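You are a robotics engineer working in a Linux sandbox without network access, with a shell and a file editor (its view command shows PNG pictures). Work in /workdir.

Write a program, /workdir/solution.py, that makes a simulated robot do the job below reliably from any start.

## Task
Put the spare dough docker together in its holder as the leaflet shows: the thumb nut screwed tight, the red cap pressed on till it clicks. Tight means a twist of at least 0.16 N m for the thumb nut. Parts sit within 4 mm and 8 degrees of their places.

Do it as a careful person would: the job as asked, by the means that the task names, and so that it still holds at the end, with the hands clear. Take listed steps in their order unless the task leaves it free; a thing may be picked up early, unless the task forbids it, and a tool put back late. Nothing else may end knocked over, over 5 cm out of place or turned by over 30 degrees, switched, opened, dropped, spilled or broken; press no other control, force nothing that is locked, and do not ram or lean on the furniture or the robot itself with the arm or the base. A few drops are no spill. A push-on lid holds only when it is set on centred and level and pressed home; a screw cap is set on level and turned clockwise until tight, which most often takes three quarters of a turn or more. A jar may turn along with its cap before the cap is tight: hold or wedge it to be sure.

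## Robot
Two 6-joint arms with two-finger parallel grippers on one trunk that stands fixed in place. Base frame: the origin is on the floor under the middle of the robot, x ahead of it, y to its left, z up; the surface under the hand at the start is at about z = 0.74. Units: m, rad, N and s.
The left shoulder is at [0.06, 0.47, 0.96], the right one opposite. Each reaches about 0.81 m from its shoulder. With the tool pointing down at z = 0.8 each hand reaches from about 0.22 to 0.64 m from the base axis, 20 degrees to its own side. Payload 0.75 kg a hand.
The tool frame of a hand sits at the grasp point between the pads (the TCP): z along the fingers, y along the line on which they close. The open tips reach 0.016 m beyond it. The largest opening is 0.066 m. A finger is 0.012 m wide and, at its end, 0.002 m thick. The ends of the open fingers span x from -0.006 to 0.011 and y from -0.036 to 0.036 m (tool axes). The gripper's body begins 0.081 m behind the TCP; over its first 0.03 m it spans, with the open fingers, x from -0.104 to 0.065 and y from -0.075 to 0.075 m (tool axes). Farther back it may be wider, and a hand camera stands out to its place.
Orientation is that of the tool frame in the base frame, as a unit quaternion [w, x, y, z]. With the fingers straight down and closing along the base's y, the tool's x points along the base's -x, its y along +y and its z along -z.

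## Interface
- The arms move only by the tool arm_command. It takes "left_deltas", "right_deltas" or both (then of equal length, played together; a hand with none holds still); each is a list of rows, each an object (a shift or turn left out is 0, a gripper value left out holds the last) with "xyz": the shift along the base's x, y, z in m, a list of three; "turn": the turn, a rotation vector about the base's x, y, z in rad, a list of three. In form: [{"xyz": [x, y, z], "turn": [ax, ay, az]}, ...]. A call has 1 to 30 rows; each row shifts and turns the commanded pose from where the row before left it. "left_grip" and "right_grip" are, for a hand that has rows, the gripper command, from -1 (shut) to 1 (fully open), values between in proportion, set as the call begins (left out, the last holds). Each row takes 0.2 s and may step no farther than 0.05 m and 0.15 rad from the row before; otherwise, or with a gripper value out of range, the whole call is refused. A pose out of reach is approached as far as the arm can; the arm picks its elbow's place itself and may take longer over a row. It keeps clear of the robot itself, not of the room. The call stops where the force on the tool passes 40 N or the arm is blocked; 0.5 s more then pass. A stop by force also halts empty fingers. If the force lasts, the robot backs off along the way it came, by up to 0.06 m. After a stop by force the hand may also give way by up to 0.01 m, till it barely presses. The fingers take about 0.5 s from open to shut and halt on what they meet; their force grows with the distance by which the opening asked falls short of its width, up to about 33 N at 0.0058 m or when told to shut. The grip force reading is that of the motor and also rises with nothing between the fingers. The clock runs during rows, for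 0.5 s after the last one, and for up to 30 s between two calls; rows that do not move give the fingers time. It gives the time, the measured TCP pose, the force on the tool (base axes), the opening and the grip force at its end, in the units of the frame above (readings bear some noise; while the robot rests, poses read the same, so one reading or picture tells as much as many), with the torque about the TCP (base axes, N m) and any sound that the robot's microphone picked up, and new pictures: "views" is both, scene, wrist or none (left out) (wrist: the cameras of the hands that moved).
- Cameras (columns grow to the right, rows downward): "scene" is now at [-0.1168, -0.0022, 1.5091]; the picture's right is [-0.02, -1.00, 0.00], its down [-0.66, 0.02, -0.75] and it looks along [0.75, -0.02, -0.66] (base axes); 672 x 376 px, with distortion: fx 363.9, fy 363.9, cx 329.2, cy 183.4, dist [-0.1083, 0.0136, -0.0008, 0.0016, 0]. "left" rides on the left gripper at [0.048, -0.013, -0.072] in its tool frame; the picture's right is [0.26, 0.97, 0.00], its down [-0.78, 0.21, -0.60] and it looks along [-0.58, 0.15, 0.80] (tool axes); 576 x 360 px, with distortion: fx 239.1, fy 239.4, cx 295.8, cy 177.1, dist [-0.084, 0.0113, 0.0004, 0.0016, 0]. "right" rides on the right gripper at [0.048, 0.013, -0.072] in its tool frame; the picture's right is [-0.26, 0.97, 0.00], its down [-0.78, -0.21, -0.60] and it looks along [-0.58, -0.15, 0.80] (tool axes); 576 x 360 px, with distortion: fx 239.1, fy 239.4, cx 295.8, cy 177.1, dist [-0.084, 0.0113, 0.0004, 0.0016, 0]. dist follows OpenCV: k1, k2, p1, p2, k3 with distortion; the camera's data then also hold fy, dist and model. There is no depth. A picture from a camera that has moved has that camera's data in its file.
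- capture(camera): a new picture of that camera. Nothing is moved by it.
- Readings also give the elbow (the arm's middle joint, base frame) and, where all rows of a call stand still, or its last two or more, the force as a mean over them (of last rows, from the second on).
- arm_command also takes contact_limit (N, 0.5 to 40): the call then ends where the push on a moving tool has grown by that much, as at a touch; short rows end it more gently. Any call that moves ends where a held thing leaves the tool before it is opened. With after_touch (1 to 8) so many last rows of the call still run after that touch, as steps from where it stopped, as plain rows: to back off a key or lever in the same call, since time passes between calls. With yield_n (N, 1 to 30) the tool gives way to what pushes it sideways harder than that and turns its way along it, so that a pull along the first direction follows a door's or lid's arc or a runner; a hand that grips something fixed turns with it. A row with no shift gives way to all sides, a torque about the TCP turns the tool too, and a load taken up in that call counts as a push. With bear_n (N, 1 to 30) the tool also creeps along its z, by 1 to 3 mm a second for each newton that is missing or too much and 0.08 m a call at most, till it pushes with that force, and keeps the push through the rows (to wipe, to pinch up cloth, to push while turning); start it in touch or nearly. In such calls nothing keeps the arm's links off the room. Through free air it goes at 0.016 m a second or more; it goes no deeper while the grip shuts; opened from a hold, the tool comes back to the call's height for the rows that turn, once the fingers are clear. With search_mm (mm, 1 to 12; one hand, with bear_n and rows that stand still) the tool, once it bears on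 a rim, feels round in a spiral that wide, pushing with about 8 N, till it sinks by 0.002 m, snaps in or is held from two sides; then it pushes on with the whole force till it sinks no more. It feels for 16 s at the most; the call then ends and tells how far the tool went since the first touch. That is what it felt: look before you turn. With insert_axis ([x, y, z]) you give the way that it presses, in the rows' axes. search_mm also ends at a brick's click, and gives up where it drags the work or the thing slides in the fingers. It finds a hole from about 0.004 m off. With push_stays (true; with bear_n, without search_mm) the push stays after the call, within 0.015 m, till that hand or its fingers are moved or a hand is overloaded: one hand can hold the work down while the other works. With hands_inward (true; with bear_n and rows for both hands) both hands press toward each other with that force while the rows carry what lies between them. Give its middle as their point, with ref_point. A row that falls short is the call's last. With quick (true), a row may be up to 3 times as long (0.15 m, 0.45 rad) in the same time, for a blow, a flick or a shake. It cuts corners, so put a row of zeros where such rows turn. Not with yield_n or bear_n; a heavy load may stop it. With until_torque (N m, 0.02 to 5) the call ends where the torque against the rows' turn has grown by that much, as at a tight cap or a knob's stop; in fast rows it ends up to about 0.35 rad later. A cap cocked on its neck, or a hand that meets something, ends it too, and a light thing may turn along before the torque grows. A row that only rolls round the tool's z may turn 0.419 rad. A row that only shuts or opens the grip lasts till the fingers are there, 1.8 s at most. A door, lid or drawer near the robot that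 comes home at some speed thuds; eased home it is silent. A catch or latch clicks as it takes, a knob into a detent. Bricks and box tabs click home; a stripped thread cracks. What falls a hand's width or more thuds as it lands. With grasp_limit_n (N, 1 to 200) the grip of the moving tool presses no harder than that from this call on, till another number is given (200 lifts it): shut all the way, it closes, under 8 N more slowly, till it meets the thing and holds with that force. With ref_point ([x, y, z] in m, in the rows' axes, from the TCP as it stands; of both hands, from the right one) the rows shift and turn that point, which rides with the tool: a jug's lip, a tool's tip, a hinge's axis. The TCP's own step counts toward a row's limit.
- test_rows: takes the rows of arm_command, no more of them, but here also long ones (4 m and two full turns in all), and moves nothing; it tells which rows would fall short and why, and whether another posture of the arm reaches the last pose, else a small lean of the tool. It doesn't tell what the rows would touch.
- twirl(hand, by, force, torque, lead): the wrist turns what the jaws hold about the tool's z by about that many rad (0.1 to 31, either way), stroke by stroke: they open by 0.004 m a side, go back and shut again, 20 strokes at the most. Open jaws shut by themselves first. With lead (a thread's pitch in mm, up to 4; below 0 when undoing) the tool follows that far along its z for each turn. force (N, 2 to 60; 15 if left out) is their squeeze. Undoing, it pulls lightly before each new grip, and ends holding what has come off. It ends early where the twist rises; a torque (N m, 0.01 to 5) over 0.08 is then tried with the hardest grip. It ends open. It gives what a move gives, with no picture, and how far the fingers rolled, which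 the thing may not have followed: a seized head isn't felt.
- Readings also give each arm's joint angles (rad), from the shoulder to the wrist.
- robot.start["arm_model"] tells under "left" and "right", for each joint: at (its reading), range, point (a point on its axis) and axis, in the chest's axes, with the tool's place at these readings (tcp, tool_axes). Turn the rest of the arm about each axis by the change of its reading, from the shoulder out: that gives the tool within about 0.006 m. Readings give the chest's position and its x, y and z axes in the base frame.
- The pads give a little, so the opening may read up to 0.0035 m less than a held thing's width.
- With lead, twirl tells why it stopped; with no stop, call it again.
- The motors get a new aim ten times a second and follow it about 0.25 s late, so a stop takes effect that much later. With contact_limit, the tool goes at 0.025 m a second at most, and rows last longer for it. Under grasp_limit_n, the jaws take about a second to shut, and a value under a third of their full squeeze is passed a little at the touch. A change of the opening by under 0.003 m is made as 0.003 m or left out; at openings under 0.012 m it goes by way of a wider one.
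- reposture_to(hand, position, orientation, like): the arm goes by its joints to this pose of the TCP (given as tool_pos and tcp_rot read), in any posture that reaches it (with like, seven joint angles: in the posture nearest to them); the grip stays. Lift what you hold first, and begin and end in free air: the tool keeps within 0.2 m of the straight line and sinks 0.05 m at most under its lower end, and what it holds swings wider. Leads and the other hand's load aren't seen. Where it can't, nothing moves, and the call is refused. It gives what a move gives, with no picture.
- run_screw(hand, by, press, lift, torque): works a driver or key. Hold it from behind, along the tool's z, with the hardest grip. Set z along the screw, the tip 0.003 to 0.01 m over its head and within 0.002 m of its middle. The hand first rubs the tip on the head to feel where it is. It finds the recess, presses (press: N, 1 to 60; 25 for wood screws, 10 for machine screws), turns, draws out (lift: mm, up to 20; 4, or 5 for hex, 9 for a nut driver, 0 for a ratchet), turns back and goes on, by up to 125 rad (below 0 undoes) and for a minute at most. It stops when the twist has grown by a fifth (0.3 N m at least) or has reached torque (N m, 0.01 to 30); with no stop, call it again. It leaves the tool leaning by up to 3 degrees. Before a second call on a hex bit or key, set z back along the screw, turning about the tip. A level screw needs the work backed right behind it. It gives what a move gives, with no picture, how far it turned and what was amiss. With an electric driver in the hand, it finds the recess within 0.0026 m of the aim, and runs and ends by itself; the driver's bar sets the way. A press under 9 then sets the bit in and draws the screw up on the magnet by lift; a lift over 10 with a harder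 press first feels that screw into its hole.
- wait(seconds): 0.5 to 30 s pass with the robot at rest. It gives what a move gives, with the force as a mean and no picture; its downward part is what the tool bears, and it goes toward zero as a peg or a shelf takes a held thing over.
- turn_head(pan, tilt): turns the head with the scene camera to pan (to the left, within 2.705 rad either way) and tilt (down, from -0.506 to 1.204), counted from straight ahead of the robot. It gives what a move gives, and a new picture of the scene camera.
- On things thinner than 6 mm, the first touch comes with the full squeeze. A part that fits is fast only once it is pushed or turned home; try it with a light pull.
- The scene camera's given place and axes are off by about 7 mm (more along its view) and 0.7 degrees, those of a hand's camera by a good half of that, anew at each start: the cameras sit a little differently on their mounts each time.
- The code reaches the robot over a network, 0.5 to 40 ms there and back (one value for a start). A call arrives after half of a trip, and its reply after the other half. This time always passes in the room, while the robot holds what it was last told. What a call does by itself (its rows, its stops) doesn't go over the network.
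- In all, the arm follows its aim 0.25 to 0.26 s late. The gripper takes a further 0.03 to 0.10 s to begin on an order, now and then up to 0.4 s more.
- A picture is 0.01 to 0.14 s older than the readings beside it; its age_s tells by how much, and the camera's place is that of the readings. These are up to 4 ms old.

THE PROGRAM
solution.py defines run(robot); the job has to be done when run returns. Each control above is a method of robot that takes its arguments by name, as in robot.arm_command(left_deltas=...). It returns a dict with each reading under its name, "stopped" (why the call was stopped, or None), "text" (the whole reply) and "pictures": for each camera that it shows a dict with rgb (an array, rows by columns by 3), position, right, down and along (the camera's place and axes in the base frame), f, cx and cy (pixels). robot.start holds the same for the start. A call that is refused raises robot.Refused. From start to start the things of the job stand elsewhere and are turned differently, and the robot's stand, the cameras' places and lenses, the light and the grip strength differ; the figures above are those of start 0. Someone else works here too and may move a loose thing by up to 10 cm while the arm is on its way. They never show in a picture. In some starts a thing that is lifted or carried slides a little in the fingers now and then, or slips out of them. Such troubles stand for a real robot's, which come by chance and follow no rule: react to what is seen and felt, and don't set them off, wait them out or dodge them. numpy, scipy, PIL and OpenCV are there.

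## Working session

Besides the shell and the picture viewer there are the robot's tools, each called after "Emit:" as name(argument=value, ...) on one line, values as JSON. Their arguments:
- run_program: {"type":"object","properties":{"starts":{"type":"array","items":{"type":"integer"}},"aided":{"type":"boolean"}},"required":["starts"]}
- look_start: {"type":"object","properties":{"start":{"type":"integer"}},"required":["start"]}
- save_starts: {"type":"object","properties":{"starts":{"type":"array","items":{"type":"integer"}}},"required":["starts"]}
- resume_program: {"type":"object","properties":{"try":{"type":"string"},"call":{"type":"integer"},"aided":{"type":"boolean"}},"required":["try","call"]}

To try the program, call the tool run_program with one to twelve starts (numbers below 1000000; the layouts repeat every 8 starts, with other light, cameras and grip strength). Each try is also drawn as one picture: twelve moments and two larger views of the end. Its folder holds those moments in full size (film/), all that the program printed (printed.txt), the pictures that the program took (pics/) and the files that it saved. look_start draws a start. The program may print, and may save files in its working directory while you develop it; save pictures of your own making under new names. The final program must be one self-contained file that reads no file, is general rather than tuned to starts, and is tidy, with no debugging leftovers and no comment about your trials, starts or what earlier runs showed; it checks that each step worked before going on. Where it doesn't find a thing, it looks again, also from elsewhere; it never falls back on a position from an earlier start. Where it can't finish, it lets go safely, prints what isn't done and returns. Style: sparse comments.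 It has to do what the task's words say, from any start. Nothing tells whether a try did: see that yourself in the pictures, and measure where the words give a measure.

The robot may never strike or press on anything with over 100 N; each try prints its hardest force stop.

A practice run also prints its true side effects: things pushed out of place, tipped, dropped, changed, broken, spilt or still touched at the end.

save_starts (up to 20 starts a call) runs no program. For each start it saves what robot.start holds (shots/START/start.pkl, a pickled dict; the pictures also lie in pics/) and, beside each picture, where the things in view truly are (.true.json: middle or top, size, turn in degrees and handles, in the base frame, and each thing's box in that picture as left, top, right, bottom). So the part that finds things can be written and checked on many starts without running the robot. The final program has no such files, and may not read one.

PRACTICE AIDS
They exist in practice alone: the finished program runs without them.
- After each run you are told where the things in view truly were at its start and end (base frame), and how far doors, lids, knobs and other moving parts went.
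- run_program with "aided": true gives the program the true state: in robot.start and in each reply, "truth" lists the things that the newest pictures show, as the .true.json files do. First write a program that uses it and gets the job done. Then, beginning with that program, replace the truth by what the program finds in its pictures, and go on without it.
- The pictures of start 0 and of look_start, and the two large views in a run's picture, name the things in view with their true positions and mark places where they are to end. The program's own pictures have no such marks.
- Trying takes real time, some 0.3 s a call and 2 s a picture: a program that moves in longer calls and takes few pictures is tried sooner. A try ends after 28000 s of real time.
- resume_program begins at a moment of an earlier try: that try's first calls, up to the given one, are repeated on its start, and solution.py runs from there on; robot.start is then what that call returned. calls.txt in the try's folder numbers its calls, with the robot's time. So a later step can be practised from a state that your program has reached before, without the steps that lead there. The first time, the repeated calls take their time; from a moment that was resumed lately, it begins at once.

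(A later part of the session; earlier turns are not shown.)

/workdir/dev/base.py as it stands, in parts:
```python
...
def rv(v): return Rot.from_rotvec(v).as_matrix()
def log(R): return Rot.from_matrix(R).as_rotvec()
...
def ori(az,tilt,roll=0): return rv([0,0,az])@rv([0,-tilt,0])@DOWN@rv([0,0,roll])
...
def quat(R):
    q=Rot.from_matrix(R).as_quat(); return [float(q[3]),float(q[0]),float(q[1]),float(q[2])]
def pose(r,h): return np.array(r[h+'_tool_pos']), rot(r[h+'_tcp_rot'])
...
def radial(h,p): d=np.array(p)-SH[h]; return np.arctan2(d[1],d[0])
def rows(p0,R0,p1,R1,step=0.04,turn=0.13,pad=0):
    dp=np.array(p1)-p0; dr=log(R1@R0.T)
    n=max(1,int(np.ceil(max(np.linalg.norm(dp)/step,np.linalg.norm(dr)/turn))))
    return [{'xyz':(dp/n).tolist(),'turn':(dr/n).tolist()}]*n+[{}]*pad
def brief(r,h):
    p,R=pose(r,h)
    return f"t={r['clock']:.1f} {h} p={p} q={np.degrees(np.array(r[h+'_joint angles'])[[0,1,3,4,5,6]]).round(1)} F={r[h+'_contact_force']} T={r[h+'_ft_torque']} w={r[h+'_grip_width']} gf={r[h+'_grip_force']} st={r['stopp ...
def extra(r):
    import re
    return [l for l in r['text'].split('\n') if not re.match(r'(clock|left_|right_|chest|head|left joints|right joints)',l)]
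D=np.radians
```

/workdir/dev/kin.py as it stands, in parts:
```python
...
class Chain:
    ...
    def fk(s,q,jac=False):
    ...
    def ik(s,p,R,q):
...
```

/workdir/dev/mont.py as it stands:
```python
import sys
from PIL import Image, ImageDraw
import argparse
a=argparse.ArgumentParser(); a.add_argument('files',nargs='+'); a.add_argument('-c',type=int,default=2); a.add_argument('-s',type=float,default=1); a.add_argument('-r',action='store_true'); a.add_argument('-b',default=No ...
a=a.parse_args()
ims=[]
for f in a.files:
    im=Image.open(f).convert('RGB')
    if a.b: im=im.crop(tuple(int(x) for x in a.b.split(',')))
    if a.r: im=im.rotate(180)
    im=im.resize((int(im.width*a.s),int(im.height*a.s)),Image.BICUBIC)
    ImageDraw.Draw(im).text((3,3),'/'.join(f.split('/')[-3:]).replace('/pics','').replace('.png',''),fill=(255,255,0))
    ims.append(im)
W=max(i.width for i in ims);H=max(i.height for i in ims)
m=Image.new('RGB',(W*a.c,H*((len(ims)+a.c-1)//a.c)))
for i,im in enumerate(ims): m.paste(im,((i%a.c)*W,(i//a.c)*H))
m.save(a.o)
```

Emit:
run_program(starts=[0], aided=true)

```text
start 0: the program ran to its end; ended at 56 s after 62 calls; force stops 0; side effects: none; picture: runs/004_start0/film.png
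truly, at the start (base frame, m): brass bush middle [0.665, -0.129, 0.744], turned -69.0 degrees; spiked wheel middle [0.421, 0.05, 0.745], turned -72.0 degrees; wheel spacer middle [0.48, -0.126, 0.744], turned -65.0 degrees; spiked wheel middle [0.421, 0.158, 0.745], turned -59.0 degrees; wheel spacer middle [0.548, -0.141, 0.744], turned -106.0 degrees; spiked wheel middle [0.475, 0.254, 0.745], turned -92.0 degrees; wheel spacer middle [0.518, -0.361, 0.744], turned -82.0 degrees; spiked wheel middle [0.525, 0.021, 0.745], turned -48.0 degrees; wheel spacer middle [0.535, -0.207, 0.744], turned -79.0 degrees; spiked wheel middle [0.563, 0.134, 0.745], turned -75.0 degrees; wheel spacer middle [0.59, -0.275, 0.744], turned -83.0 degrees; spiked wheel middle [0.6, 0.237, 0.745], turned -36.0 degrees; brass bush middle [0.607, -0.228, 0.744], turned -76.0 degrees; thumb nut middle [0.356, -0.3, 0.746], turned -129.0 degrees; axle cap middle [0.547, -0.299, 0.748], turned -114.0 degrees; docker frame middle [0.626, -0.07, 0.838], turned -90.0 degrees
truly, at the end (base frame, m): brass bush middle [0.665, -0.129, 0.744], turned -69.0 degrees; spiked wheel middle [0.421, 0.05, 0.745], turned -72.0 degrees; wheel spacer middle [0.48, -0.126, 0.744], turned -65.0 degrees; spiked wheel middle [0.421, 0.158, 0.745], turned -59.0 degrees; wheel spacer middle [0.548, -0.141, 0.744], turned -106.0 degrees; spiked wheel middle [0.475, 0.254, 0.745], turned -92.0 degrees; wheel spacer middle [0.518, -0.361, 0.744], turned -82.0 degrees; spiked wheel middle [0.525, 0.021, 0.745], turned -48.0 degrees; wheel spacer middle [0.535, -0.207, 0.744], turned -79.0 degrees; spiked wheel middle [0.563, 0.134, 0.745], turned -75.0 degrees; wheel spacer middle [0.59, -0.275, 0.744], turned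 -83.0 degrees; spiked wheel middle [0.6, 0.237, 0.745], turned -36.0 degrees; brass bush middle [0.607, -0.228, 0.744], turned -76.0 degrees; thumb nut middle [0.356, -0.3, 0.746], turned -129.0 degrees; axle cap middle [0.547, -0.299, 0.748], turned -114.0 degrees; docker frame middle [0.626, -0.07, 0.838], turned -90.0 degrees
.7, -0.3]
1 -1 [ -1.6   1.1 -14.2] [-0.4  1.8  0.7] [4.8, 4.2, -1.1]
2 1 [ -1.2   0.2 -11.7] [-0.2  1.4  0.6] [4.0, 3.5, -1.2]
2 1 [ -1.6  -0.2 -11.3] [-0.5  1.6  0.6] [3.0, 2.2, -2.5]
2 1 [ -2.4  -0.6 -10.8] [-0.5  1.8  0.6] [1.4, 1.1, -2.0]
2 1 [-3.1 -1.1 -9.7] [-0.6  2.   0.6] [1.1, -0.2, -2.8]
2 1 [-2.7 -1.1 -7.7] [-0.6  2.   0.6] [0.8, -0.6, -2.9]
2 1 [-2.3 -0.6 -5.9] [-0.6  2.   0.6] [0.9, 0.4, -3.2]
2 1 [-2.2 -0.5 -3.8] [-0.6  2.   0.6] [0.7, 1.2, -2.2]
2 1 [-2.1 -0.4 -1.3] [-0.6  2.   0.6] [0.8, 1.4, -2.5]
2 -1 [-2.  -0.7 -0.5] [-0.5  1.9  0.6] [3.0, 2.6, -1.1]
2 -1 [-1.2  0.   0.7] [-0.3  1.6  0.6] [4.1, 2.7, -1.4]
2 -1 [-1.   0.1  0.7] [-0.1  1.4  0.6] [2.8, 3.2, 0.2]
2 -1 [-0.9  0.1  0.6] [-0.   1.2  0.6] [4.4, 2.5, 0.2]
2 -1 [-1.  -0.2 -0.8] [-0.   1.1  0.6] [2.8, 2.0, 0.7]
2 -1 [-0.9 -0.2 -1. ] [0.1 1.1 0.6] [1.7, 1.7, 0.5]
2 -1 [-1.  -0.2 -1.1] [0.2 0.8 0.6] [1.8, 1.3, 1.8]
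2 -1 [-1.  -0.2 -1.4] [0.3 0.7 0.5] [0.9, 1.9, 2.2]
t=43.3 right p=[ 0.5011 -0.1217  0.9689] q=[38.2 17.2 96.   0.4 22.  -0.5] F=[1.2, 0.0, 0.7] T=[-0.04, 0.14, -0.01] w=0.0659 gf=0.1 st=None
   err [ 1.1 -1.7 -1.1] [-0.0482  0.1635 -0.0754]
t=44.3 right p=[ 0.5004 -0.1208  0.9688] q=[38.4 17.2 96.1  0.  22.   0. ] F=[-0.3, 0.5, -0.4] T=[0.06, 0.0, -0.01] w=0.0659 gf=0.1 st=None
   err [ 0.4 -0.8 -1.2] [-0.0482  0.1635 -0.0754]
t=45.2 right p=[ 0.4998 -0.1192  0.9693] q=[38.7 17.2 96.1 -1.2 21.6  1.3] F=[2.0, 1.1, 1.7] T=[-0.05, 0.11, -0.03] w=0.0659 gf=0.1 st=None
   err [-0.2  0.8 -0.7] [ 0.0124 -0.1982 -0.2253]
t=46.1 right p=[ 0.499  -0.1182  0.9693] q=[38.7 17.2 96.1 -0.1 21.6  0.1] F=[1.1, 1.0, 0.6] T=[-0.07, 0.03, 0.03] w=0.0659 gf=0.1 st=None
   err [-1.   1.8 -0.7] [ 0.0677 -0.1132  0.2068]
t=49.7 right p=[ 0.4988 -0.1184  0.969 ] q=[38.7 17.2 96.2 -0.1 21.6  0.1] F=[2.0, 2.2, 1.0] T=[-0.02, -0.02, 0.0] w=0.0659 gf=0.1 st=None
t=51.2 right p=[ 0.4003 -0.0516  0.9897] q=[ 58.1  14.4  95.6 -35.9  35.5  50.9] F=[1.1, -0.1, -1.0] T=[0.14, 0.03, 0.05] w=0.0659 gf=0.1 st=None
   err [  0.3  -1.6 -10.3] [-1.478   0.3405 -0.0781]
t=54.2 left p=[0.2813 0.1212 1.0997] q=[ 36.6  -3.   99.8  50.7  73.  -84. ] F=[-3.4, 2.4, -1.7] T=[0.02, -0.05, 0.04] w=0.0659 gf=0.0 st=None
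   err [ 1.3  1.2 -0.3] [-0.2236  0.8405  0.3143]
t=55.6 right p=[ 0.3998 -0.0502  0.9983] q=[ 58.1  13.7  95.2 -35.2  35.6  50.4] F=[0.1, 0.6, -1.7] T=[-0.05, -0.03, -0.04] w=0.0 gf=26.1 st=None
   err [-0.2 -0.2 -1.7] [-0.5729  0.1637  0.0347]
dict_keys(['stopped', 'text', 'taken', 'truth', 'pictures'])
```

```bash
cd /workdir/runs/004_start0; head -42 printed.txt; ls . pics; cd /workdir; python3 dev/mont.py -s 1.3 runs/004_start0/pics/06*.png
```

```text
t=2.4 left p=[0.4006 0.2499 1.0004] q=[ 31.1 -12.7 126.7   9.6  22.1 -11.4] F=[2.9, -1.6, -0.2] T=[0.09, 0.04, -0.05] w=0.0659 gf=0.0 st=None
   err [ 0.6 -0.1  0.4] [-0.377   1.0865 -1.077 ]
t=4.7 right p=[ 0.4999 -0.1206  0.9728] q=[38.1 16.9 95.6  2.3 22.8 -2.3] F=[-0.1, 0.1, 1.4] T=[-0.1, 0.05, 0.04] w=0.0659 gf=0.1 st=None
   err [-0.1 -0.6  2.8] [0.2639 0.6089 0.3748]
zero [-0.1 -0.6  2.4]
zero [ 0.1 -0.5  2.2]
zero [ 0.  -0.5  2. ]
0 1 [-0.3 -0.4 -0.3] [0.1 0.8 0.5] [-2.1, -1.5, 0.5]
0 1 [ 0.4 -0.7 -1.7] [0.1 0.9 0.8] [-2.2, -1.2, 0.2]
0 1 [ 1.6 -1.  -3.2] [0.1 1.  0.8] [-3.8, -2.1, -0.2]
0 1 [ 4.3  0.  -1.6] [0.3 0.7 0.6] [-4.1, -1.7, -1.2]
0 1 [ 6.1 -0.1 -1.6] [0.3 0.7 0.6] [-3.8, -2.0, -0.8]
0 1 [ 7.8 -0.8 -2.4] [0.3 0.7 0.7] [-3.8, -1.7, -0.3]
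0 1 [10.  -1.2 -2.1] [0.4 0.7 0.7] [-3.9, -2.8, -0.1]
0 1 [13.1 -1.6 -2.8] [0.4 0.7 0.6] [-3.5, -2.9, -0.8]
0 -1 [13.2 -1.7 -2.8] [0.4 0.7 0.6] [-1.0, -1.8, 0.1]
0 -1 [13.4 -2.  -2.9] [0.3 0.7 0.4] [0.9, 0.7, 0.8]
0 -1 [10.6 -2.6 -6.7] [-0.   1.2  0.3] [2.8, 2.0, 0.0]
0 -1 [ 8.4 -1.6 -8.6] [-0.1  1.4  0.5] [4.2, 2.3, 0.7]
0 -1 [  6.5  -1.7 -11.4] [-0.2  1.5  0.3] [4.7, 3.0, 0.0]
0 -1 [  5.5  -1.8 -12.7] [-0.3  1.7  0.5] [4.3, 3.6, -0.4]
0 -1 [  3.1  -1.3 -13.1] [-0.3  1.7  0.5] [4.2, 2.4, -0.1]
0 -1 [  0.5  -2.  -13.8] [-0.4  1.7  0.4] [4.2, 3.2, -1.4]
1 1 [  0.1  -1.5 -13.7] [-0.4  1.7  0.4] [2.3, 1.5, -1.5]
1 1 [ -1.7   0.5 -13.2] [-0.4  1.7  0.4] [-1.0, -0.4, -1.9]
1 1 [ -0.9   2.2 -10.4] [-0.2  1.4  0.4] [-0.2, -1.8, -0.6]
1 1 [-0.5  4.3 -8.3] [0.1 1.2 0.4] [-1.7, -1.6, -1.4]
1 1 [-0.9  6.8 -6. ] [0.1 1.  0.4] [-2.0, -1.7, -0.1]
1 1 [-0.6  8.1 -4.4] [0.2 0.8 0.4] [-2.9, -2.6, -1.4]
1 1 [-1.8 10.3 -3.2] [0.3 0.7 0.4] [-3.1, -2.8, 0.0]
1 1 [-1.6 12.5 -2.7] [0.4 0.7 0.3] [-3.6, -2.6, 0.2]
1 -1 [-1.6 12.6 -3.2] [0.3 0.7 0.4] [-1.3, -0.7, 1.1]
1 -1 [-1.9 12.9 -3.3] [0.3 0.7 0.5] [0.5, 1.1, 2.4]
1 -1 [-0.8 11.5 -3.7] [0.2 0.7 0.6] [1.1, 2.2, 0.3]
1 -1 [-1.5  8.8 -7.2] [-0.   1.1  0.7] [2.1, 2.0, 0.3]
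1 -1 [-1.6  7.2 -8.7] [-0.1  1.4  0.6] [2.5, 3.4, -0.7]
1 -1 [ -1.7   5.2 -10.6] [-0.3  1.4  0.7] [3.5, 3.3, -0.8]
1 -1 [ -1.3   2.3 -13.3] [-0.5  1.6  0.7] [4.1, 3.7, -0.3]
1 -1 [ -1.6   1.1 -14.2] [-0.4  1.8  0.7] [4.8, 4.2, -1.1]
2 1 [ -1.2   0.2 -11.7] [-0.2  1.4  0.6] [4.0, 3.5, -1.2]
2 1 [ -1.6  -0.2 -11.3] [-0.5  1.6  0.6] [3.0, 2.2, -2.5]
2 1 [ -2.4  -0.6 -10.8] [-0.5  1.8  0.6] [1.4, 1.1, -2.0]
.:
calls.txt
film
film.png
log.pkl
pics
printed.txt
solution.py

pics:
000_left.json
000_left.png
000_right.json
000_right.png
000_scene.json
000_scene.png
068_right.json
068_right.png
068_scene.json
068_scene.png
069_left.json
069_left.png
069_scene.json
069_scene.png
070_right.json
070_right.png
070_scene.json
070_scene.png
071_left.json
071_left.png
```

View /tmp/m.png

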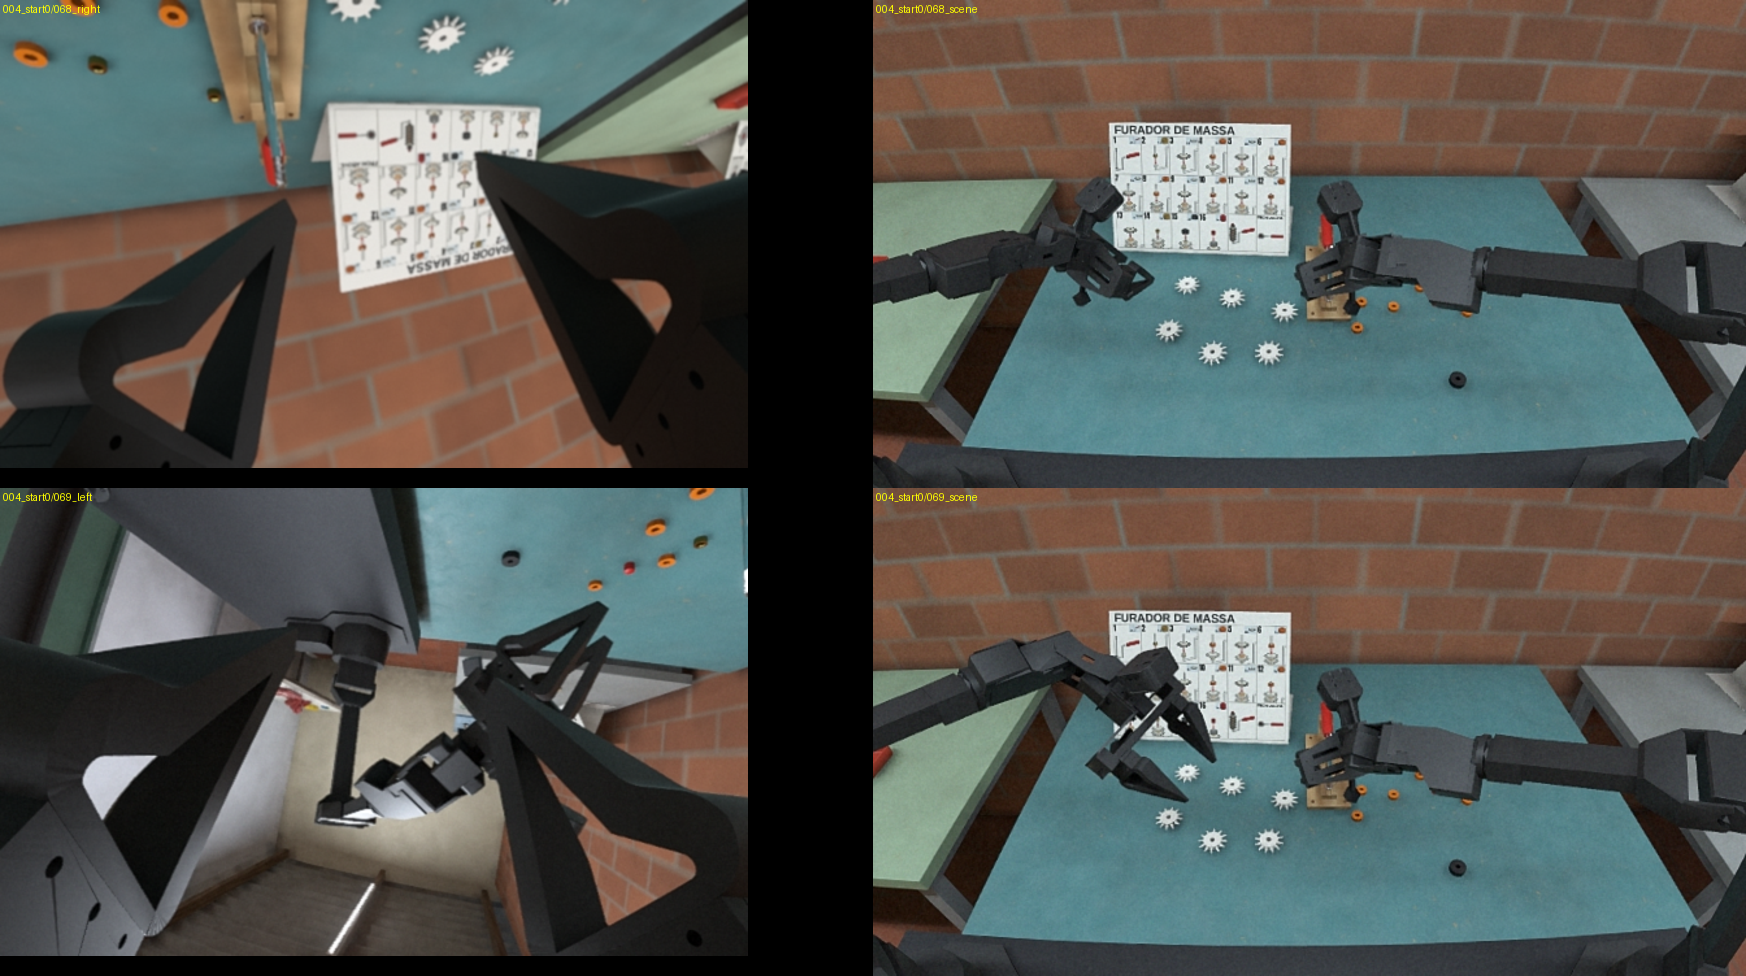

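```bash
cd /workdir; cat > dev/a1.py <<'EOF'
import sys; sys.path.insert(0,'dev')
from base import *
from kin import Chain
L=pickle.load(open('runs/004_start0/log.pkl','rb'))
h='right'
c=Chain(L[0]['arm_model'][h],np.array(L[0]['chest position']))
Q=lambda r:np.array(r[h+'_joint angles'])[[0,1,3,4,5,6]]
P=np.array([0.50,-0.12,0.97]); R=ori(radial(h,P),D(45))
seq=[np.zeros(3)]*4
for ax in range(3):
    for s in (1,-1):
        for i in range(8):
            d=np.zeros(3); d[ax]=0.002*s; seq.append(d)
p=P.copy()
for r,d in zip(L[2:],seq):
    p=p+d
    qc,_=c.ik(p,R,Q(r))
    pm,Rm=pose(r,h)
    pf,Rf,J,_=c.fk(Q(r),True)
    tau=J.T@np.r_[r[h+'_contact_force'],r[h+'_ft_torque']]
    print((qc*1000).round(0),((Q(r)-qc)*1000).round(0),((pf-pm)*1000).round(1),tau.round(2))
print(L[5]['text']); print(L[5].keys())
EOF
python3 dev/a1.py
```

```text
[ 672.  298. 1676.    1.  382.   -1.] [ -7.  -3.  -7.  39.  16. -39.] [ 0.3 -0.2  0.1] [ 0.12 -0.69 -0.48 -0.04 -0.09 -0.06]
[ 672.  298. 1676.    1.  382.   -1.] [ -7.  -3.  -7.  39.  16. -39.] [ 0.3 -0.2  0.5] [ 0.84 -0.54 -0.33  0.1  -0.   -0.02]
[ 672.  298. 1676.    1.  382.   -1.] [ -7.  -3.  -6.  39.  16. -39.] [-0.1 -0.4  0.2] [-0.26 -0.66 -0.32 -0.03  0.01 -0.  ]
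[ 672.  298. 1676.    1.  382.   -1.] [ -7.  -3.  -6.  39.  16. -39.] [-0.  -0.4  0.4] [-0.2  -0.91 -0.4  -0.12 -0.01 -0.08]
[ 669.  303. 1669.    6.  385.   -9.] [ -4.  -3.   1.  41.  13. -40.] [-0.  -0.1 -0.1] [ 0.08 -0.32  0.45 -0.02  0.29 -0.02]
[ 666.  308. 1662.   12.  387.  -16.] [ -3.  -4.   8.  46.   9. -45.] [-0.3  0.2 -0.6] [ 0.25 -0.01  0.68 -0.01  0.45 -0.03]
[ 663.  313. 1655.   17.  390.  -23.] [ -3.  -6.  14.  51.   3. -49.] [-0.3  0.2  0.1] [ 0.44  0.16  1.28 -0.02  0.73 -0.06]
[ 660.  318. 1647.   22.  392.  -30.] [ -2.  -6.  11.  48.   1. -45.] [-0.1  0.2  0.3] [ 0.7   0.56  1.53  0.06  0.71 -0.02]
[ 657.  322. 1640.   27.  395.  -36.] [ -3.  -6.  13.  46.  -1. -44.] [ 0.3 -0.5 -0. ] [ 0.47  0.32  1.33 -0.02  0.62 -0.07]
[ 654.  327. 1632.   32.  398.  -43.] [ -3.  -6.  16.  50.  -2. -48.] [ 0.1  0.  -0.2] [ 0.61  0.04  1.08  0.01  0.54 -0.06]
[ 652.  332. 1625.   37.  401.  -49.] [ -4.  -7.  16.  50.  -1. -49.] [-0.3  0.2 -0.4] [ 0.11 -0.09  1.17 -0.04  0.59 -0.04]
[ 649.  337. 1617.   42.  403.  -56.] [ -7.  -5.  15.  52.  -2. -50.] [ 0.1 -0.3 -0. ] [-0.1   0.34  1.41 -0.1   0.66 -0.05]
[ 652.  332. 1625.   37.  401.  -49.] [-10.  -0.   7.  56.   0. -54.] [ 0.1 -0.2 -0. ] [-0.48 -0.1   0.41 -0.02  0.21  0.04]
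[ 654.  327. 1632.   32.  398.  -43.] [-12.   5.  -0.  57.   3. -56.] [ 0.  -0.2  0. ] [ 0.01 -0.38 -0.56  0.03 -0.2   0.01]
[ 657.  322. 1640.   27.  395.  -36.] [-11.  10.   1.  57.   5. -58.] [-0.1  0.6  0.2] [-0.05  0.11 -0.8   0.   -0.4  -0.01]
[ 660.  318. 1647.   22.  392.  -30.] [-11.  14.   1.  55.   6. -54.] [ 0.2 -0.5 -0.6] [-0.42 -0.26 -1.41 -0.03 -0.66  0.  ]
[ 663.  313. 1655.   17.  390.  -23.] [-10.  19.   0.  56.   4. -56.] [-0.1  0.3 -0.1] [-0.32  0.11 -1.36 -0.   -0.69  0.03]
[ 666.  308. 1662.   12.  387.  -16.] [-12.  24.  -2.  60.   7. -59.] [-0.5  0.  -0.9] [ 0.11  0.34 -1.21  0.04 -0.63  0.01]
[ 669.  303. 1669.    6.  385.   -9.] [-11.  25.  -4.  59.   6. -57.] [0.2 0.3 0.1] [-0.4   0.16 -1.12 -0.02 -0.57  0.02]
[ 672.  298. 1676.    1.  382.   -1.] [-11.  23.   1.  58.   5. -58.] [-0.1  0.3  0.3] [-0.04  0.91 -0.71  0.01 -0.44  0.01]
[ 675.  302. 1671.   -6.  384.    8.] [-12.  19.   8.  60.   3. -60.] [-0.6  0.  -0.6] [-0.16  0.86 -0.1  -0.01 -0.17  0.01]
[ 679.  306. 1665.  -13.  386.   17.] [-11.  13.  12.  55.  -0. -55.] [ 0.6 -0.1  0.9] [0.14 0.98 0.97 0.08 0.33 0.06]
[ 683.  310. 1659.  -20.  388.   26.] [-13.   9.  13.  58.  -1. -59.] [ 0.2 -0.4  0. ] [-0.75  0.24  0.48 -0.06  0.15  0.04]
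[ 686.  314. 1653.  -27.  390.   34.] [-12.   5.  12.  58.  -1. -58.] [-0.1 -0.2  0.5] [-0.1   0.67  1.07 -0.    0.41  0.01]
[ 690.  318. 1647.  -33.  393.   43.] [-11.   1.  13.  56.  -2. -55.] [-0.3 -0.3  0. ] [-0.03 -0.06  0.62  0.02  0.28  0.02]
[ 694.  321. 1641.  -40.  395.   51.] [-13.  -2.  14.  57.  -4. -58.] [ 0.  -0.2  0.5] [-0.1   0.65  1.47  0.02  0.63  0.03]
[ 697.  325. 1635.  -46.  397.   60.] [-11.  -6.  16.  55.  -4. -55.] [ 0.4 -0.2  0.7] [-0.12 -0.14  0.97  0.02  0.48  0.03]
[ 701.  329. 1629.  -52.  399.   68.] [-10.  -6.  15.  54.  -5. -52.] [0.  0.4 0.7] [ 0.17 -0.27  0.93  0.05  0.48  0.02]
[ 697.  325. 1635.  -46.  397.   60.] [ -6.  -0.   9.  49.  -3. -46.] [-0.   0.4  0. ] [ 0.17 -0.6  -0.05 -0.02  0.09 -0.04]
[ 694.  321. 1641.  -40.  395.   51.] [ -3.   4.   3.  49.  -1. -46.] [-0.   0.4  0.1] [ 0.32 -1.33 -1.26  0.01 -0.46 -0.04]
[ 690.  318. 1647.  -33.  393.   43.] [ -4.   7.  -1.  49.   1. -48.] [-0.  -0.3 -0.3] [ 0.58 -0.11 -0.66  0.04 -0.31 -0.04]
[ 686.  314. 1653.  -27.  390.   34.] [ -4.  11.   2.  51.   3. -50.] [ 0.  -0.2 -0.4] [ 0.15 -0.04 -0.76 -0.02 -0.33 -0.04]
[ 683.  310. 1659.  -20.  388.   26.] [ -2.  15.   1.  50.   5. -47.] [-0.8  0.4 -0.9] [ 0.61  0.52 -0.67  0.06 -0.37 -0.03]
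[ 679.  306. 1665.  -13.  386.   17.] [ -4.  19.   0.  50.   5. -50.] [ 0.3 -0.4 -0.8] [ 0.18  0.57 -0.82  0.02 -0.46  0.  ]
[ 675.  302. 1671.   -6.  384.    8.] [ -5.  23.   1.  53.   3. -55.] [ 0.2  0.  -0.4] [ 0.22  0.29 -1.21 -0.02 -0.61 -0.05]
[ 672.  298. 1676.    1.  382.   -1.] [ -4.  25.  -0.  51.   4. -51.] [0.2 0.1 0.1] [ 0.19  0.69 -1.16 -0.01 -0.67 -0.04]
[ 672.  296. 1673.    1.  388.   -1.] [ -5.  22.   4.  55.  -2. -53.] [-0.2  0.6  0. ] [ 0.14  0.59 -1.    0.   -0.67 -0.02]
[ 672.  293. 1670.    1.  394.   -1.] [ -5.  23.   7.  53.  -3. -53.] [-0.3  0.5  0.1] [-0.09  1.25 -0.12 -0.   -0.35  0.  ]
[ 672.  291. 1666.    1.  400.   -1.] [ -5.  23.  11.  53.  -4. -53.] [-0.1  0.5  0. ] [-0.03  0.99  0.21  0.02 -0.12  0.03]
[ 672.  288. 1663.    1.  406.   -1.] [ -5.  23.  14.  53.  -3. -53.] [-0.2  0.4 -0.4] [-0.47  1.43  0.81 -0.06  0.12  0.01]
[ 672.  286. 1659.    1.  412.   -1.] [ -5.  23.  11.  51.   0. -51.] [-0.2  0.7  0.4] [-0.57  1.51  1.01 -0.04  0.23  0.04]
[ 672.  284. 1656.    1.  418.   -1.] [ -5.  25.   9.  51.  -1. -51.] [-0.1  0.6 -0. ] [-0.19  1.67  0.94  0.04  0.16  0.07]
[ 672.  281. 1652.    0.  424.   -1.] [ -5.  24.  11.  52.  -2. -51.] [-0.4  0.4  0.3] [ 0.26  1.13  0.46  0.02  0.01 -0.  ]
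[ 672.  279. 1648.    0.  430.   -1.] [ -5.  25.  10.  52.  -1. -51.] [-0.4  0.5 -0.6] [0.28 1.29 0.52 0.07 0.01 0.04]
[ 672.  281. 1652.    1.  424.   -1.] [ -5.  21.   6.  51.   5. -51.] [-0.5  0.8 -0.2] [ 0.11  0.72 -0.5  -0.01 -0.36 -0.03]
[ 672.  284. 1656.    1.  418.   -1.] [ -7.  18.   2.  51.   4. -51.] [ 0.3 -0.2 -0.5] [-0.24  0.96 -0.56 -0.04 -0.39 -0.01]
[ 672.  286. 1659.    1.  412.   -1.] [ -7.  14.   1.  51.   3. -51.] [ 0.5 -0.   0.8] [ 0.43  0.07 -1.02  0.13 -0.48  0.05]
[ 672.  288. 1663.    1.  406.   -1.] [ -7.  12.  -1.  51.   6. -51.] [ 0.3 -0.1  0.4] [-0.46  0.06 -1.25 -0.04 -0.63  0.02]
[ 672.  291. 1666.    1.  400.   -1.] [ -7.   9.   3.  51.   3. -51.] [ 0.1 -0.2  0.2] [-0.12 -0.29 -1.11 -0.02 -0.52 -0.01]
[ 672.  293. 1670.    1.  394.   -1.] [ -7.   7.   0.  51.   6. -51.] [ 0.1 -0.1  0.4] [ 0.12 -0.12 -0.69  0.01 -0.27  0.  ]
[ 672.  296. 1673.    1.  388.   -1.] [ -7.   4.   1.  53.   5. -53.] [ 0.1 -0.1 -0.2] [-0.06 -0.87 -1.21 -0.06 -0.45 -0.05]
[ 672.  298. 1676.    1.  382.   -1.] [ -7.   2.  -0.  53.   7. -53.] [ 0.2 -0.1 -0.2] [ 0.54 -1.06 -1.25  0.02 -0.41 -0.05]
clock: 6.9
left_tool_pos: [0.4002, 0.2501, 1.0002]
left_tcp_rot: [0.357, 0.278, 0.883, -0.122]
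left_contact_force: [2.3, -0.9, 0.4]
left_mean force: [2.52, -2.09, -0.05]
left_ft_torque: [0.08, 0.04, -0.05]
left_grip_width: 0.0659
left_grip_force: 0.0
left_joint angles: [0.543, -0.222, 0.0, 2.213, 0.169, 0.384, -0.199]
left_elbow: [0.053, 0.4741, 1.2661]
right_tool_pos: [0.5, -0.1205, 0.972]
right_tcp_rot: [0.357, -0.306, 0.873, 0.131]
right_contact_force: [-0.5, -0.9, 1.8]
right_mean force: [-0.26, 0.18, 1.32]
right_ft_torque: [-0.14, 0.03, 0.02]
right_grip_width: 0.0659
right_grip_force: 0.0
right_joint angles: [0.665, 0.295, 0.0, 1.67, 0.04, 0.398, -0.04]
right_elbow: [0.1739, -0.3808, 1.23]
right joints allow a turn about the tool's z of: [3.142, -2.967]
chest position: [-0.0, 0.0001, 0.96]
chest axes: [[1.0, 0.0, 0.0], [0.0, 1.0, 0.0], [0.0, 0.0, 1.0]]
head pan, tilt: [-0.024, 0.721]
dict_keys(['stopped', 'text', 'clock', 'left_tool_pos', 'left_tcp_rot', 'left_contact_force', 'left_mean force', 'left_ft_torque', 'left_grip_width', 'left_grip_force', 'left_joint angles', 'left_elbow', 'right_tool_pos', 'right_tcp_rot', 'right_contact_force', 'right_mean force', 'right_ft_torque', 'right_grip_width', 'right_grip_force', 'right_joint angles', 'right_elbow', "right joints allow a turn about the tool's z of", 'chest position', 'chest axes', 'head pan, tilt', 'truth', 'pictures'])
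```

```bash
cd /workdir
cat > dev/arm0.py <<'EOF'
IDX=[0,1,3,4,5,6]
class Arm:
    def __init__(s,bot,h):
        s.bot=bot; s.h=h; st=bot.robot.start
        m=st['arm_model'][h]; chest=np.array(st['chest position'])
        s.at=np.array(m['at'])[IDX]; s.rng=np.array(m['range'])[IDX]
        s.pt=np.array(m['point'])[IDX]+chest; s.ax=np.array(m['axis'])[IDX]; s.ax/=np.linalg.norm(s.ax,axis=1,keepdims=True)
        s.p0=np.array(m['tcp'])+chest; s.R0=Rot.from_matrix(np.array(m['tool_axes']).T).as_matrix()
        s.cp,s.cR=pose(st,h); s.qc=s.q
        s.band=np.array([4,14,8,3,4,3])*1e-3
    def fk(s,q,jac=False):
        R=np.eye(3); t=np.zeros(3); A=[];P=[]
        for a,p,d in zip(s.ax,s.pt,np.asarray(q)-s.at):
            A.append(R@a); P.append(R@p+t)
            Rj=rv(a*d); t=t+R@(p-Rj@p); R=R@Rj
        p=R@s.p0+t; Rt=R@s.R0
        if not jac: return p,Rt
        A=np.array(A);P=np.array(P)
        return p,Rt,np.vstack([np.cross(A,p-P).T,A.T])
    def ik(s,p,R,q=None):
        q=np.array(s.q if q is None else q,float)
        for i in range(100):
            a,B,J=s.fk(q,True)
            e=np.r_[p-a,0.2*log(R@B.T)]; J=J*np.array([1,1,1,.2,.2,.2])[:,None]
            if np.linalg.norm(e)<1e-5: break
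            dq=J.T@np.linalg.solve(J@J.T+1e-5*np.eye(6),e)
            q=np.clip(q+dq/max(1,np.abs(dq).max()/0.3),s.rng[:,0],s.rng[:,1])
        return q,np.linalg.norm(e)
    @property
    def pose(s): return pose(s.bot.r,s.h)
    @property
    def q(s):
        q=np.array(s.bot.r[s.h+'_joint angles'])[IDX]
        p,R=s.pose; a,B,J=s.fk(q,True)
        W=np.array([1/1e-4]*3+[1/8e-4]*3)
        A=np.vstack([J*W[:,None],np.eye(6)/3e-4]); b=np.r_[np.r_[p-a,log(R@B.T)]*W,np.zeros(6)]
        return q+np.linalg.lstsq(A,b,rcond=None)[0]
    def send(s,path,pad=1,**k):
        rws=[]; p0,R0=s.cp,s.cR
        for p,R in path:
            rws+=rows(p0,R0,p,R,step=k.get('step',0.04)); p0,R0=p,R
        k.pop('step',None)
        if 'grip' in k: k[s.h+'_grip']=k.pop('grip')
        r=s.bot.call('arm_command',**{s.h+'_deltas':rws+[{}]*pad},**k)
        s.cp,s.cR=p0,R0; s.qc=s.ik(p0,R0)[0]
        return r
    def posture(s,p,R):
        q,e=s.ik(p,R,[s.q[0],.4,1.4,0,.3,0])
        r=s.bot.call('reposture_to',hand=s.h,position=list(map(float,p)),orientation=quat(R),like=[float(x) for x in np.insert(q,2,0)])
        s.cp,s.cR=np.array(p),R; s.qc=s.ik(p,R)[0]
        return r
    def go(s,p,R,n=1,tol=3e-4,**k):
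        for i in range(n):
            q=s.q; qt,e=s.ik(p,R,q); d=qt-q
            if i and np.linalg.norm(s.pose[0]-p)<tol: break
            sg=np.where(np.abs(d)>2e-4,np.sign(d),0)
            s.send([s.fk(qt+sg*s.band)],**k)
            if s.bot.verbose: print('   go',i,'dq',(d*1e3).round(0),'res',((s.q-qt)*1e3).round(1),((s.pose[0]-p)*1e3).round(1))
class Bot:
    def __init__(s,robot):
        s.robot=robot; s.r=robot.start; s.LOG=[('start',{},s.r)]; s.verbose=True
        s.arm={h:Arm(s,h) for h in ('left','right')}
    def call(s,name,**k):
        r=getattr(s.robot,name)(**k)
        if name=='capture': r={**s.r,**r}
        s.r=r; s.LOG.append((name,k,r))
        if extra(r) and name!='capture' or r['stopped']: print('   !',len(s.LOG)-1,name,[l for l in extra(r) if not l.startswith('pictures')],r['stopped'])
        return r
    def look(s,h): return s.call('capture',camera=h)['pictures'][h]
    def save(s): pickle.dump(s.LOG,open('log.pkl','wb'))
EOF
cat dev/base.py dev/arm0.py > solution.py; cat >> solution.py <<'EOF'
def run(robot):
    b=Bot(robot)
    try: work(b)
    finally: b.save()
def work(b):
    T=b.r['truth']
    if isinstance(T,dict): T=T['things']
    L,Rr=b.arm['left'],b.arm['right']
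    fr=[t for t in T if t['name']=='docker frame'][0]
    tip=np.array([fr['centre'][0]-0.091,fr['centre'][1],0.924])
    for a,sg in ((L,1),(Rr,-1)):
        P=np.array([0.40,0.45*sg,1.05]); a.posture(P,ori(radial(a.h,P),D(45))); print(brief(b.r,a.h),((a.q-a.qc)*1e3).round(1))
    b.look('scene')
    for a,sg in ((L,1),(Rr,-1)):
        az=radial(a.h,tip); u=np.array([np.cos(az),np.sin(az),0]); v=np.array([-u[1],u[0],0])
        for (du,dv,dz,t) in ((-.1,0,.06,30),(-.03,0,.06,45),(0,0,.03,45),(-0.03,0,0.0,45),(-0.03,0.02,0.0,45),(-0.03,-0.02,0.0,45),(-.06,0,-.04,45),(-.08,0,.03,45)):
            P=tip+du*u+dv*v+[0,0,dz]; R=ori(radial(a.h,P),D(t))
            if (du,dv)==(-.1,0): a.posture(P,R)
            a.go(P,R,n=3); b.look(a.h)
        for xy,z,t in (((.40,.1),.90,20),((.45,.25),.90,20),((.5,.3),.86,30),((.36,.05),.84,45),((.42,.2),.82,45),((.53,.17),.82,45),((.55,.22),.80,45)):
            P=np.array([xy[0],xy[1]*sg-0.07,z]); R=ori(radial(a.h,P),D(t))
            a.go(P,R,n=2); b.look(a.h)
        P=np.array([0.40,0.45*sg,1.05]); a.posture(P,ori(radial(a.h,P),D(45)))
        for g in (-1,-0.5,0,0.5,1):
            a.send([],grip=g,pad=3); b.look(a.h); print(g,b.r[a.h+'_grip_width'])
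EOF
```

```text
(no output)
```

Emit:
run_program(starts=[8], aided=true)

```text
start 8: the program ran to its end; ended at 111 s after 133 calls; force stops 0; side effects: none; picture: runs/005_start8/film.png
truly, at the start (base frame, m): brass bush middle [0.665, -0.129, 0.744], turned -69.0 degrees; spiked wheel middle [0.421, 0.05, 0.745], turned -72.0 degrees; wheel spacer middle [0.48, -0.126, 0.744], turned -65.0 degrees; spiked wheel middle [0.421, 0.158, 0.745], turned -59.0 degrees; wheel spacer middle [0.548, -0.141, 0.744], turned -106.0 degrees; spiked wheel middle [0.475, 0.254, 0.745], turned -92.0 degrees; wheel spacer middle [0.518, -0.361, 0.744], turned -82.0 degrees; spiked wheel middle [0.525, 0.021, 0.745], turned -48.0 degrees; wheel spacer middle [0.535, -0.207, 0.744], turned -79.0 degrees; spiked wheel middle [0.563, 0.134, 0.745], turned -75.0 degrees; wheel spacer middle [0.59, -0.275, 0.744], turned -83.0 degrees; spiked wheel middle [0.6, 0.237, 0.745], turned -36.0 degrees; brass bush middle [0.607, -0.228, 0.744], turned -76.0 degrees; thumb nut middle [0.356, -0.3, 0.746], turned -129.0 degrees; axle cap middle [0.547, -0.299, 0.748], turned -114.0 degrees; docker frame middle [0.626, -0.07, 0.838], turned -90.0 degrees
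truly, at the end (base frame, m): brass bush middle [0.665, -0.129, 0.744], turned -69.0 degrees; spiked wheel middle [0.421, 0.05, 0.745], turned -72.0 degrees; wheel spacer middle [0.48, -0.126, 0.744], turned -65.0 degrees; spiked wheel middle [0.421, 0.158, 0.745], turned -59.0 degrees; wheel spacer middle [0.548, -0.141, 0.744], turned -106.0 degrees; spiked wheel middle [0.475, 0.254, 0.745], turned -92.0 degrees; wheel spacer middle [0.518, -0.361, 0.744], turned -82.0 degrees; spiked wheel middle [0.525, 0.021, 0.745], turned -48.0 degrees; wheel spacer middle [0.535, -0.207, 0.744], turned -79.0 degrees; spiked wheel middle [0.563, 0.134, 0.745], turned -75.0 degrees; wheel spacer middle [0.59, -0.275, 0.744], turned -83.0 degrees; spiked wheel middle [0.6, 0.237, 0.745], turned -36.0 degrees; brass bush middle [0.607, -0.228, 0.744], turned -76.0 degrees; thumb nut middle [0.356, -0.3, 0.746], turned -129.0 degrees; axle cap middle [0.547, -0.299, 0.748], turned -114.0 degrees
-1.5 -10.5]
   go 2 dq [  0. -16.  -1.   6.  -3.   0.] res [-1.1 15.8 -0.7 10.1  2.9 -9.4] [-1.  -0.7 -9.4]
   go 0 dq [  35.  -29.  182.  -11. -171.   11.] res [  2.8  17.1   7.  -18.8   6.6  17.1] [ -4.4  -2.3 -12.9]
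   go 1 dq [ -3. -17.  -7.  19.  -7. -17.] res [ -1.9  16.7   3.3  46.3   5.3 -46. ] [ -2.8  -2.  -11.4]
   go 2 dq [  2. -17.  -3. -46.  -5.  46.] res [ 0.2 16.2  2.7 -4.8 -2.   3.4] [-1.6 -1.2 -9.8]
   go 0 dq [  -0. -195.   10.    6.  168.   -4.] res [-0.  14.2 14.5 -5.9 -3.9  4.1] [ -2.7  -2.7 -12.9]
   go 1 dq [  0. -14. -14.   6.   4.  -4.] res [  0.2  13.1  14.2  11.2   1.9 -10.7] [ -4.   -2.2 -13. ]
   go 2 dq [ -0. -13. -14. -11.  -2.  11.] res [ -0.2  11.5  11.1  13.   -6.6 -10.9] [-2.4 -1.1 -9.8]
   go 0 dq [ 23. -41.  62. -12. 399.  10.] res [-0.8  6.   5.6 -2.9  3.6 -0. ] [-1.9 -2.7 -4.7]
   go 1 dq [ 1. -6. -6.  3. -4.  0.] res [-0.7  6.1  5.6  5.  -1.4 -3.2] [-1.8 -1.3 -4.4]
   go 0 dq [-355. -107.  140.   -5.  -43.    3.] res [ 0.7  7.2  9.4 -4.8  5.4  7. ] [-4.6 -2.  -6.3]
   go 1 dq [-1. -7. -9.  5. -5. -7.] res [ 0.8  6.4  3.5 -2.7  5.6  3.1] [-2.7 -0.9 -4.1]
   go 0 dq [-145.  112.   52.    2. -354.   -3.] res [-3.8 14.2 16.7  5.4 -1.7 -6.9] [ -7.5  -3.1 -11.2]
   go 1 dq [  4. -14. -17.  -5.   2.   7.] res [ 3.1 14.3  4.2 -6.7  5.   7.1] [-4.3  0.  -8.1]
   ! 111 arm_command ["right hand out of reach, approached as far as the arm can: row 5 (row 5: the arm can't take that pose from this posture; short by 0.021 m and 0.052 rad)"] None
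   go 0 dq [ 636.   50.  149.   10. -484.  -10.] res [-286.6  -80.8   30.3  395.3  194.4 -383.3] [  59.3 -115.     1.5]
   go 1 dq [ 287.   81.  -30. -395. -194.  383.] res [-283.8  -80.9   25.   390.4  194.3 -369.4] [  60.5 -112.9    3.2]
   go 0 dq [ -71.   52.  164. -392. -354.  371.] res [-312.6   -8.9 -134.6 -322.3  288.1  317.2] [  55.8 -114.7    3.4]
   go 1 dq [ 313.    9.  135.  322. -288. -317.] res [-313.    -9.1 -134.5 -371.   279.1  362.6] [  56.7 -113.6    4.5]
   go 0 dq [ 261.  222. -304.  372.  -54. -364.] res [-221.6   33.2 -174.5 -199.5  269.1  257.6] [  59.8 -110.2    5.6]
   go 1 dq [ 222.  -33.  174.  199. -269. -257.] res [-221.6   33.2 -172.6 -196.9  276.   260.3] [  58.2 -110.8    4.2]
   go 0 dq [ 119.   18.  176.  196. -330. -260.] res [-209.1   51.6 -202.3 -279.3  304.2  350.6] [  50.8 -109.6   -1.1]
   go 1 dq [ 209.  -52.  202.  279. -304. -351.] res [-209.3   51.9 -214.2 -270.   307.3  341.7] [  54.7 -109.1    2.2]
-1 0.0
-0.5 0.0161
0 0.0329
0.5 0.049
1 0.066
```

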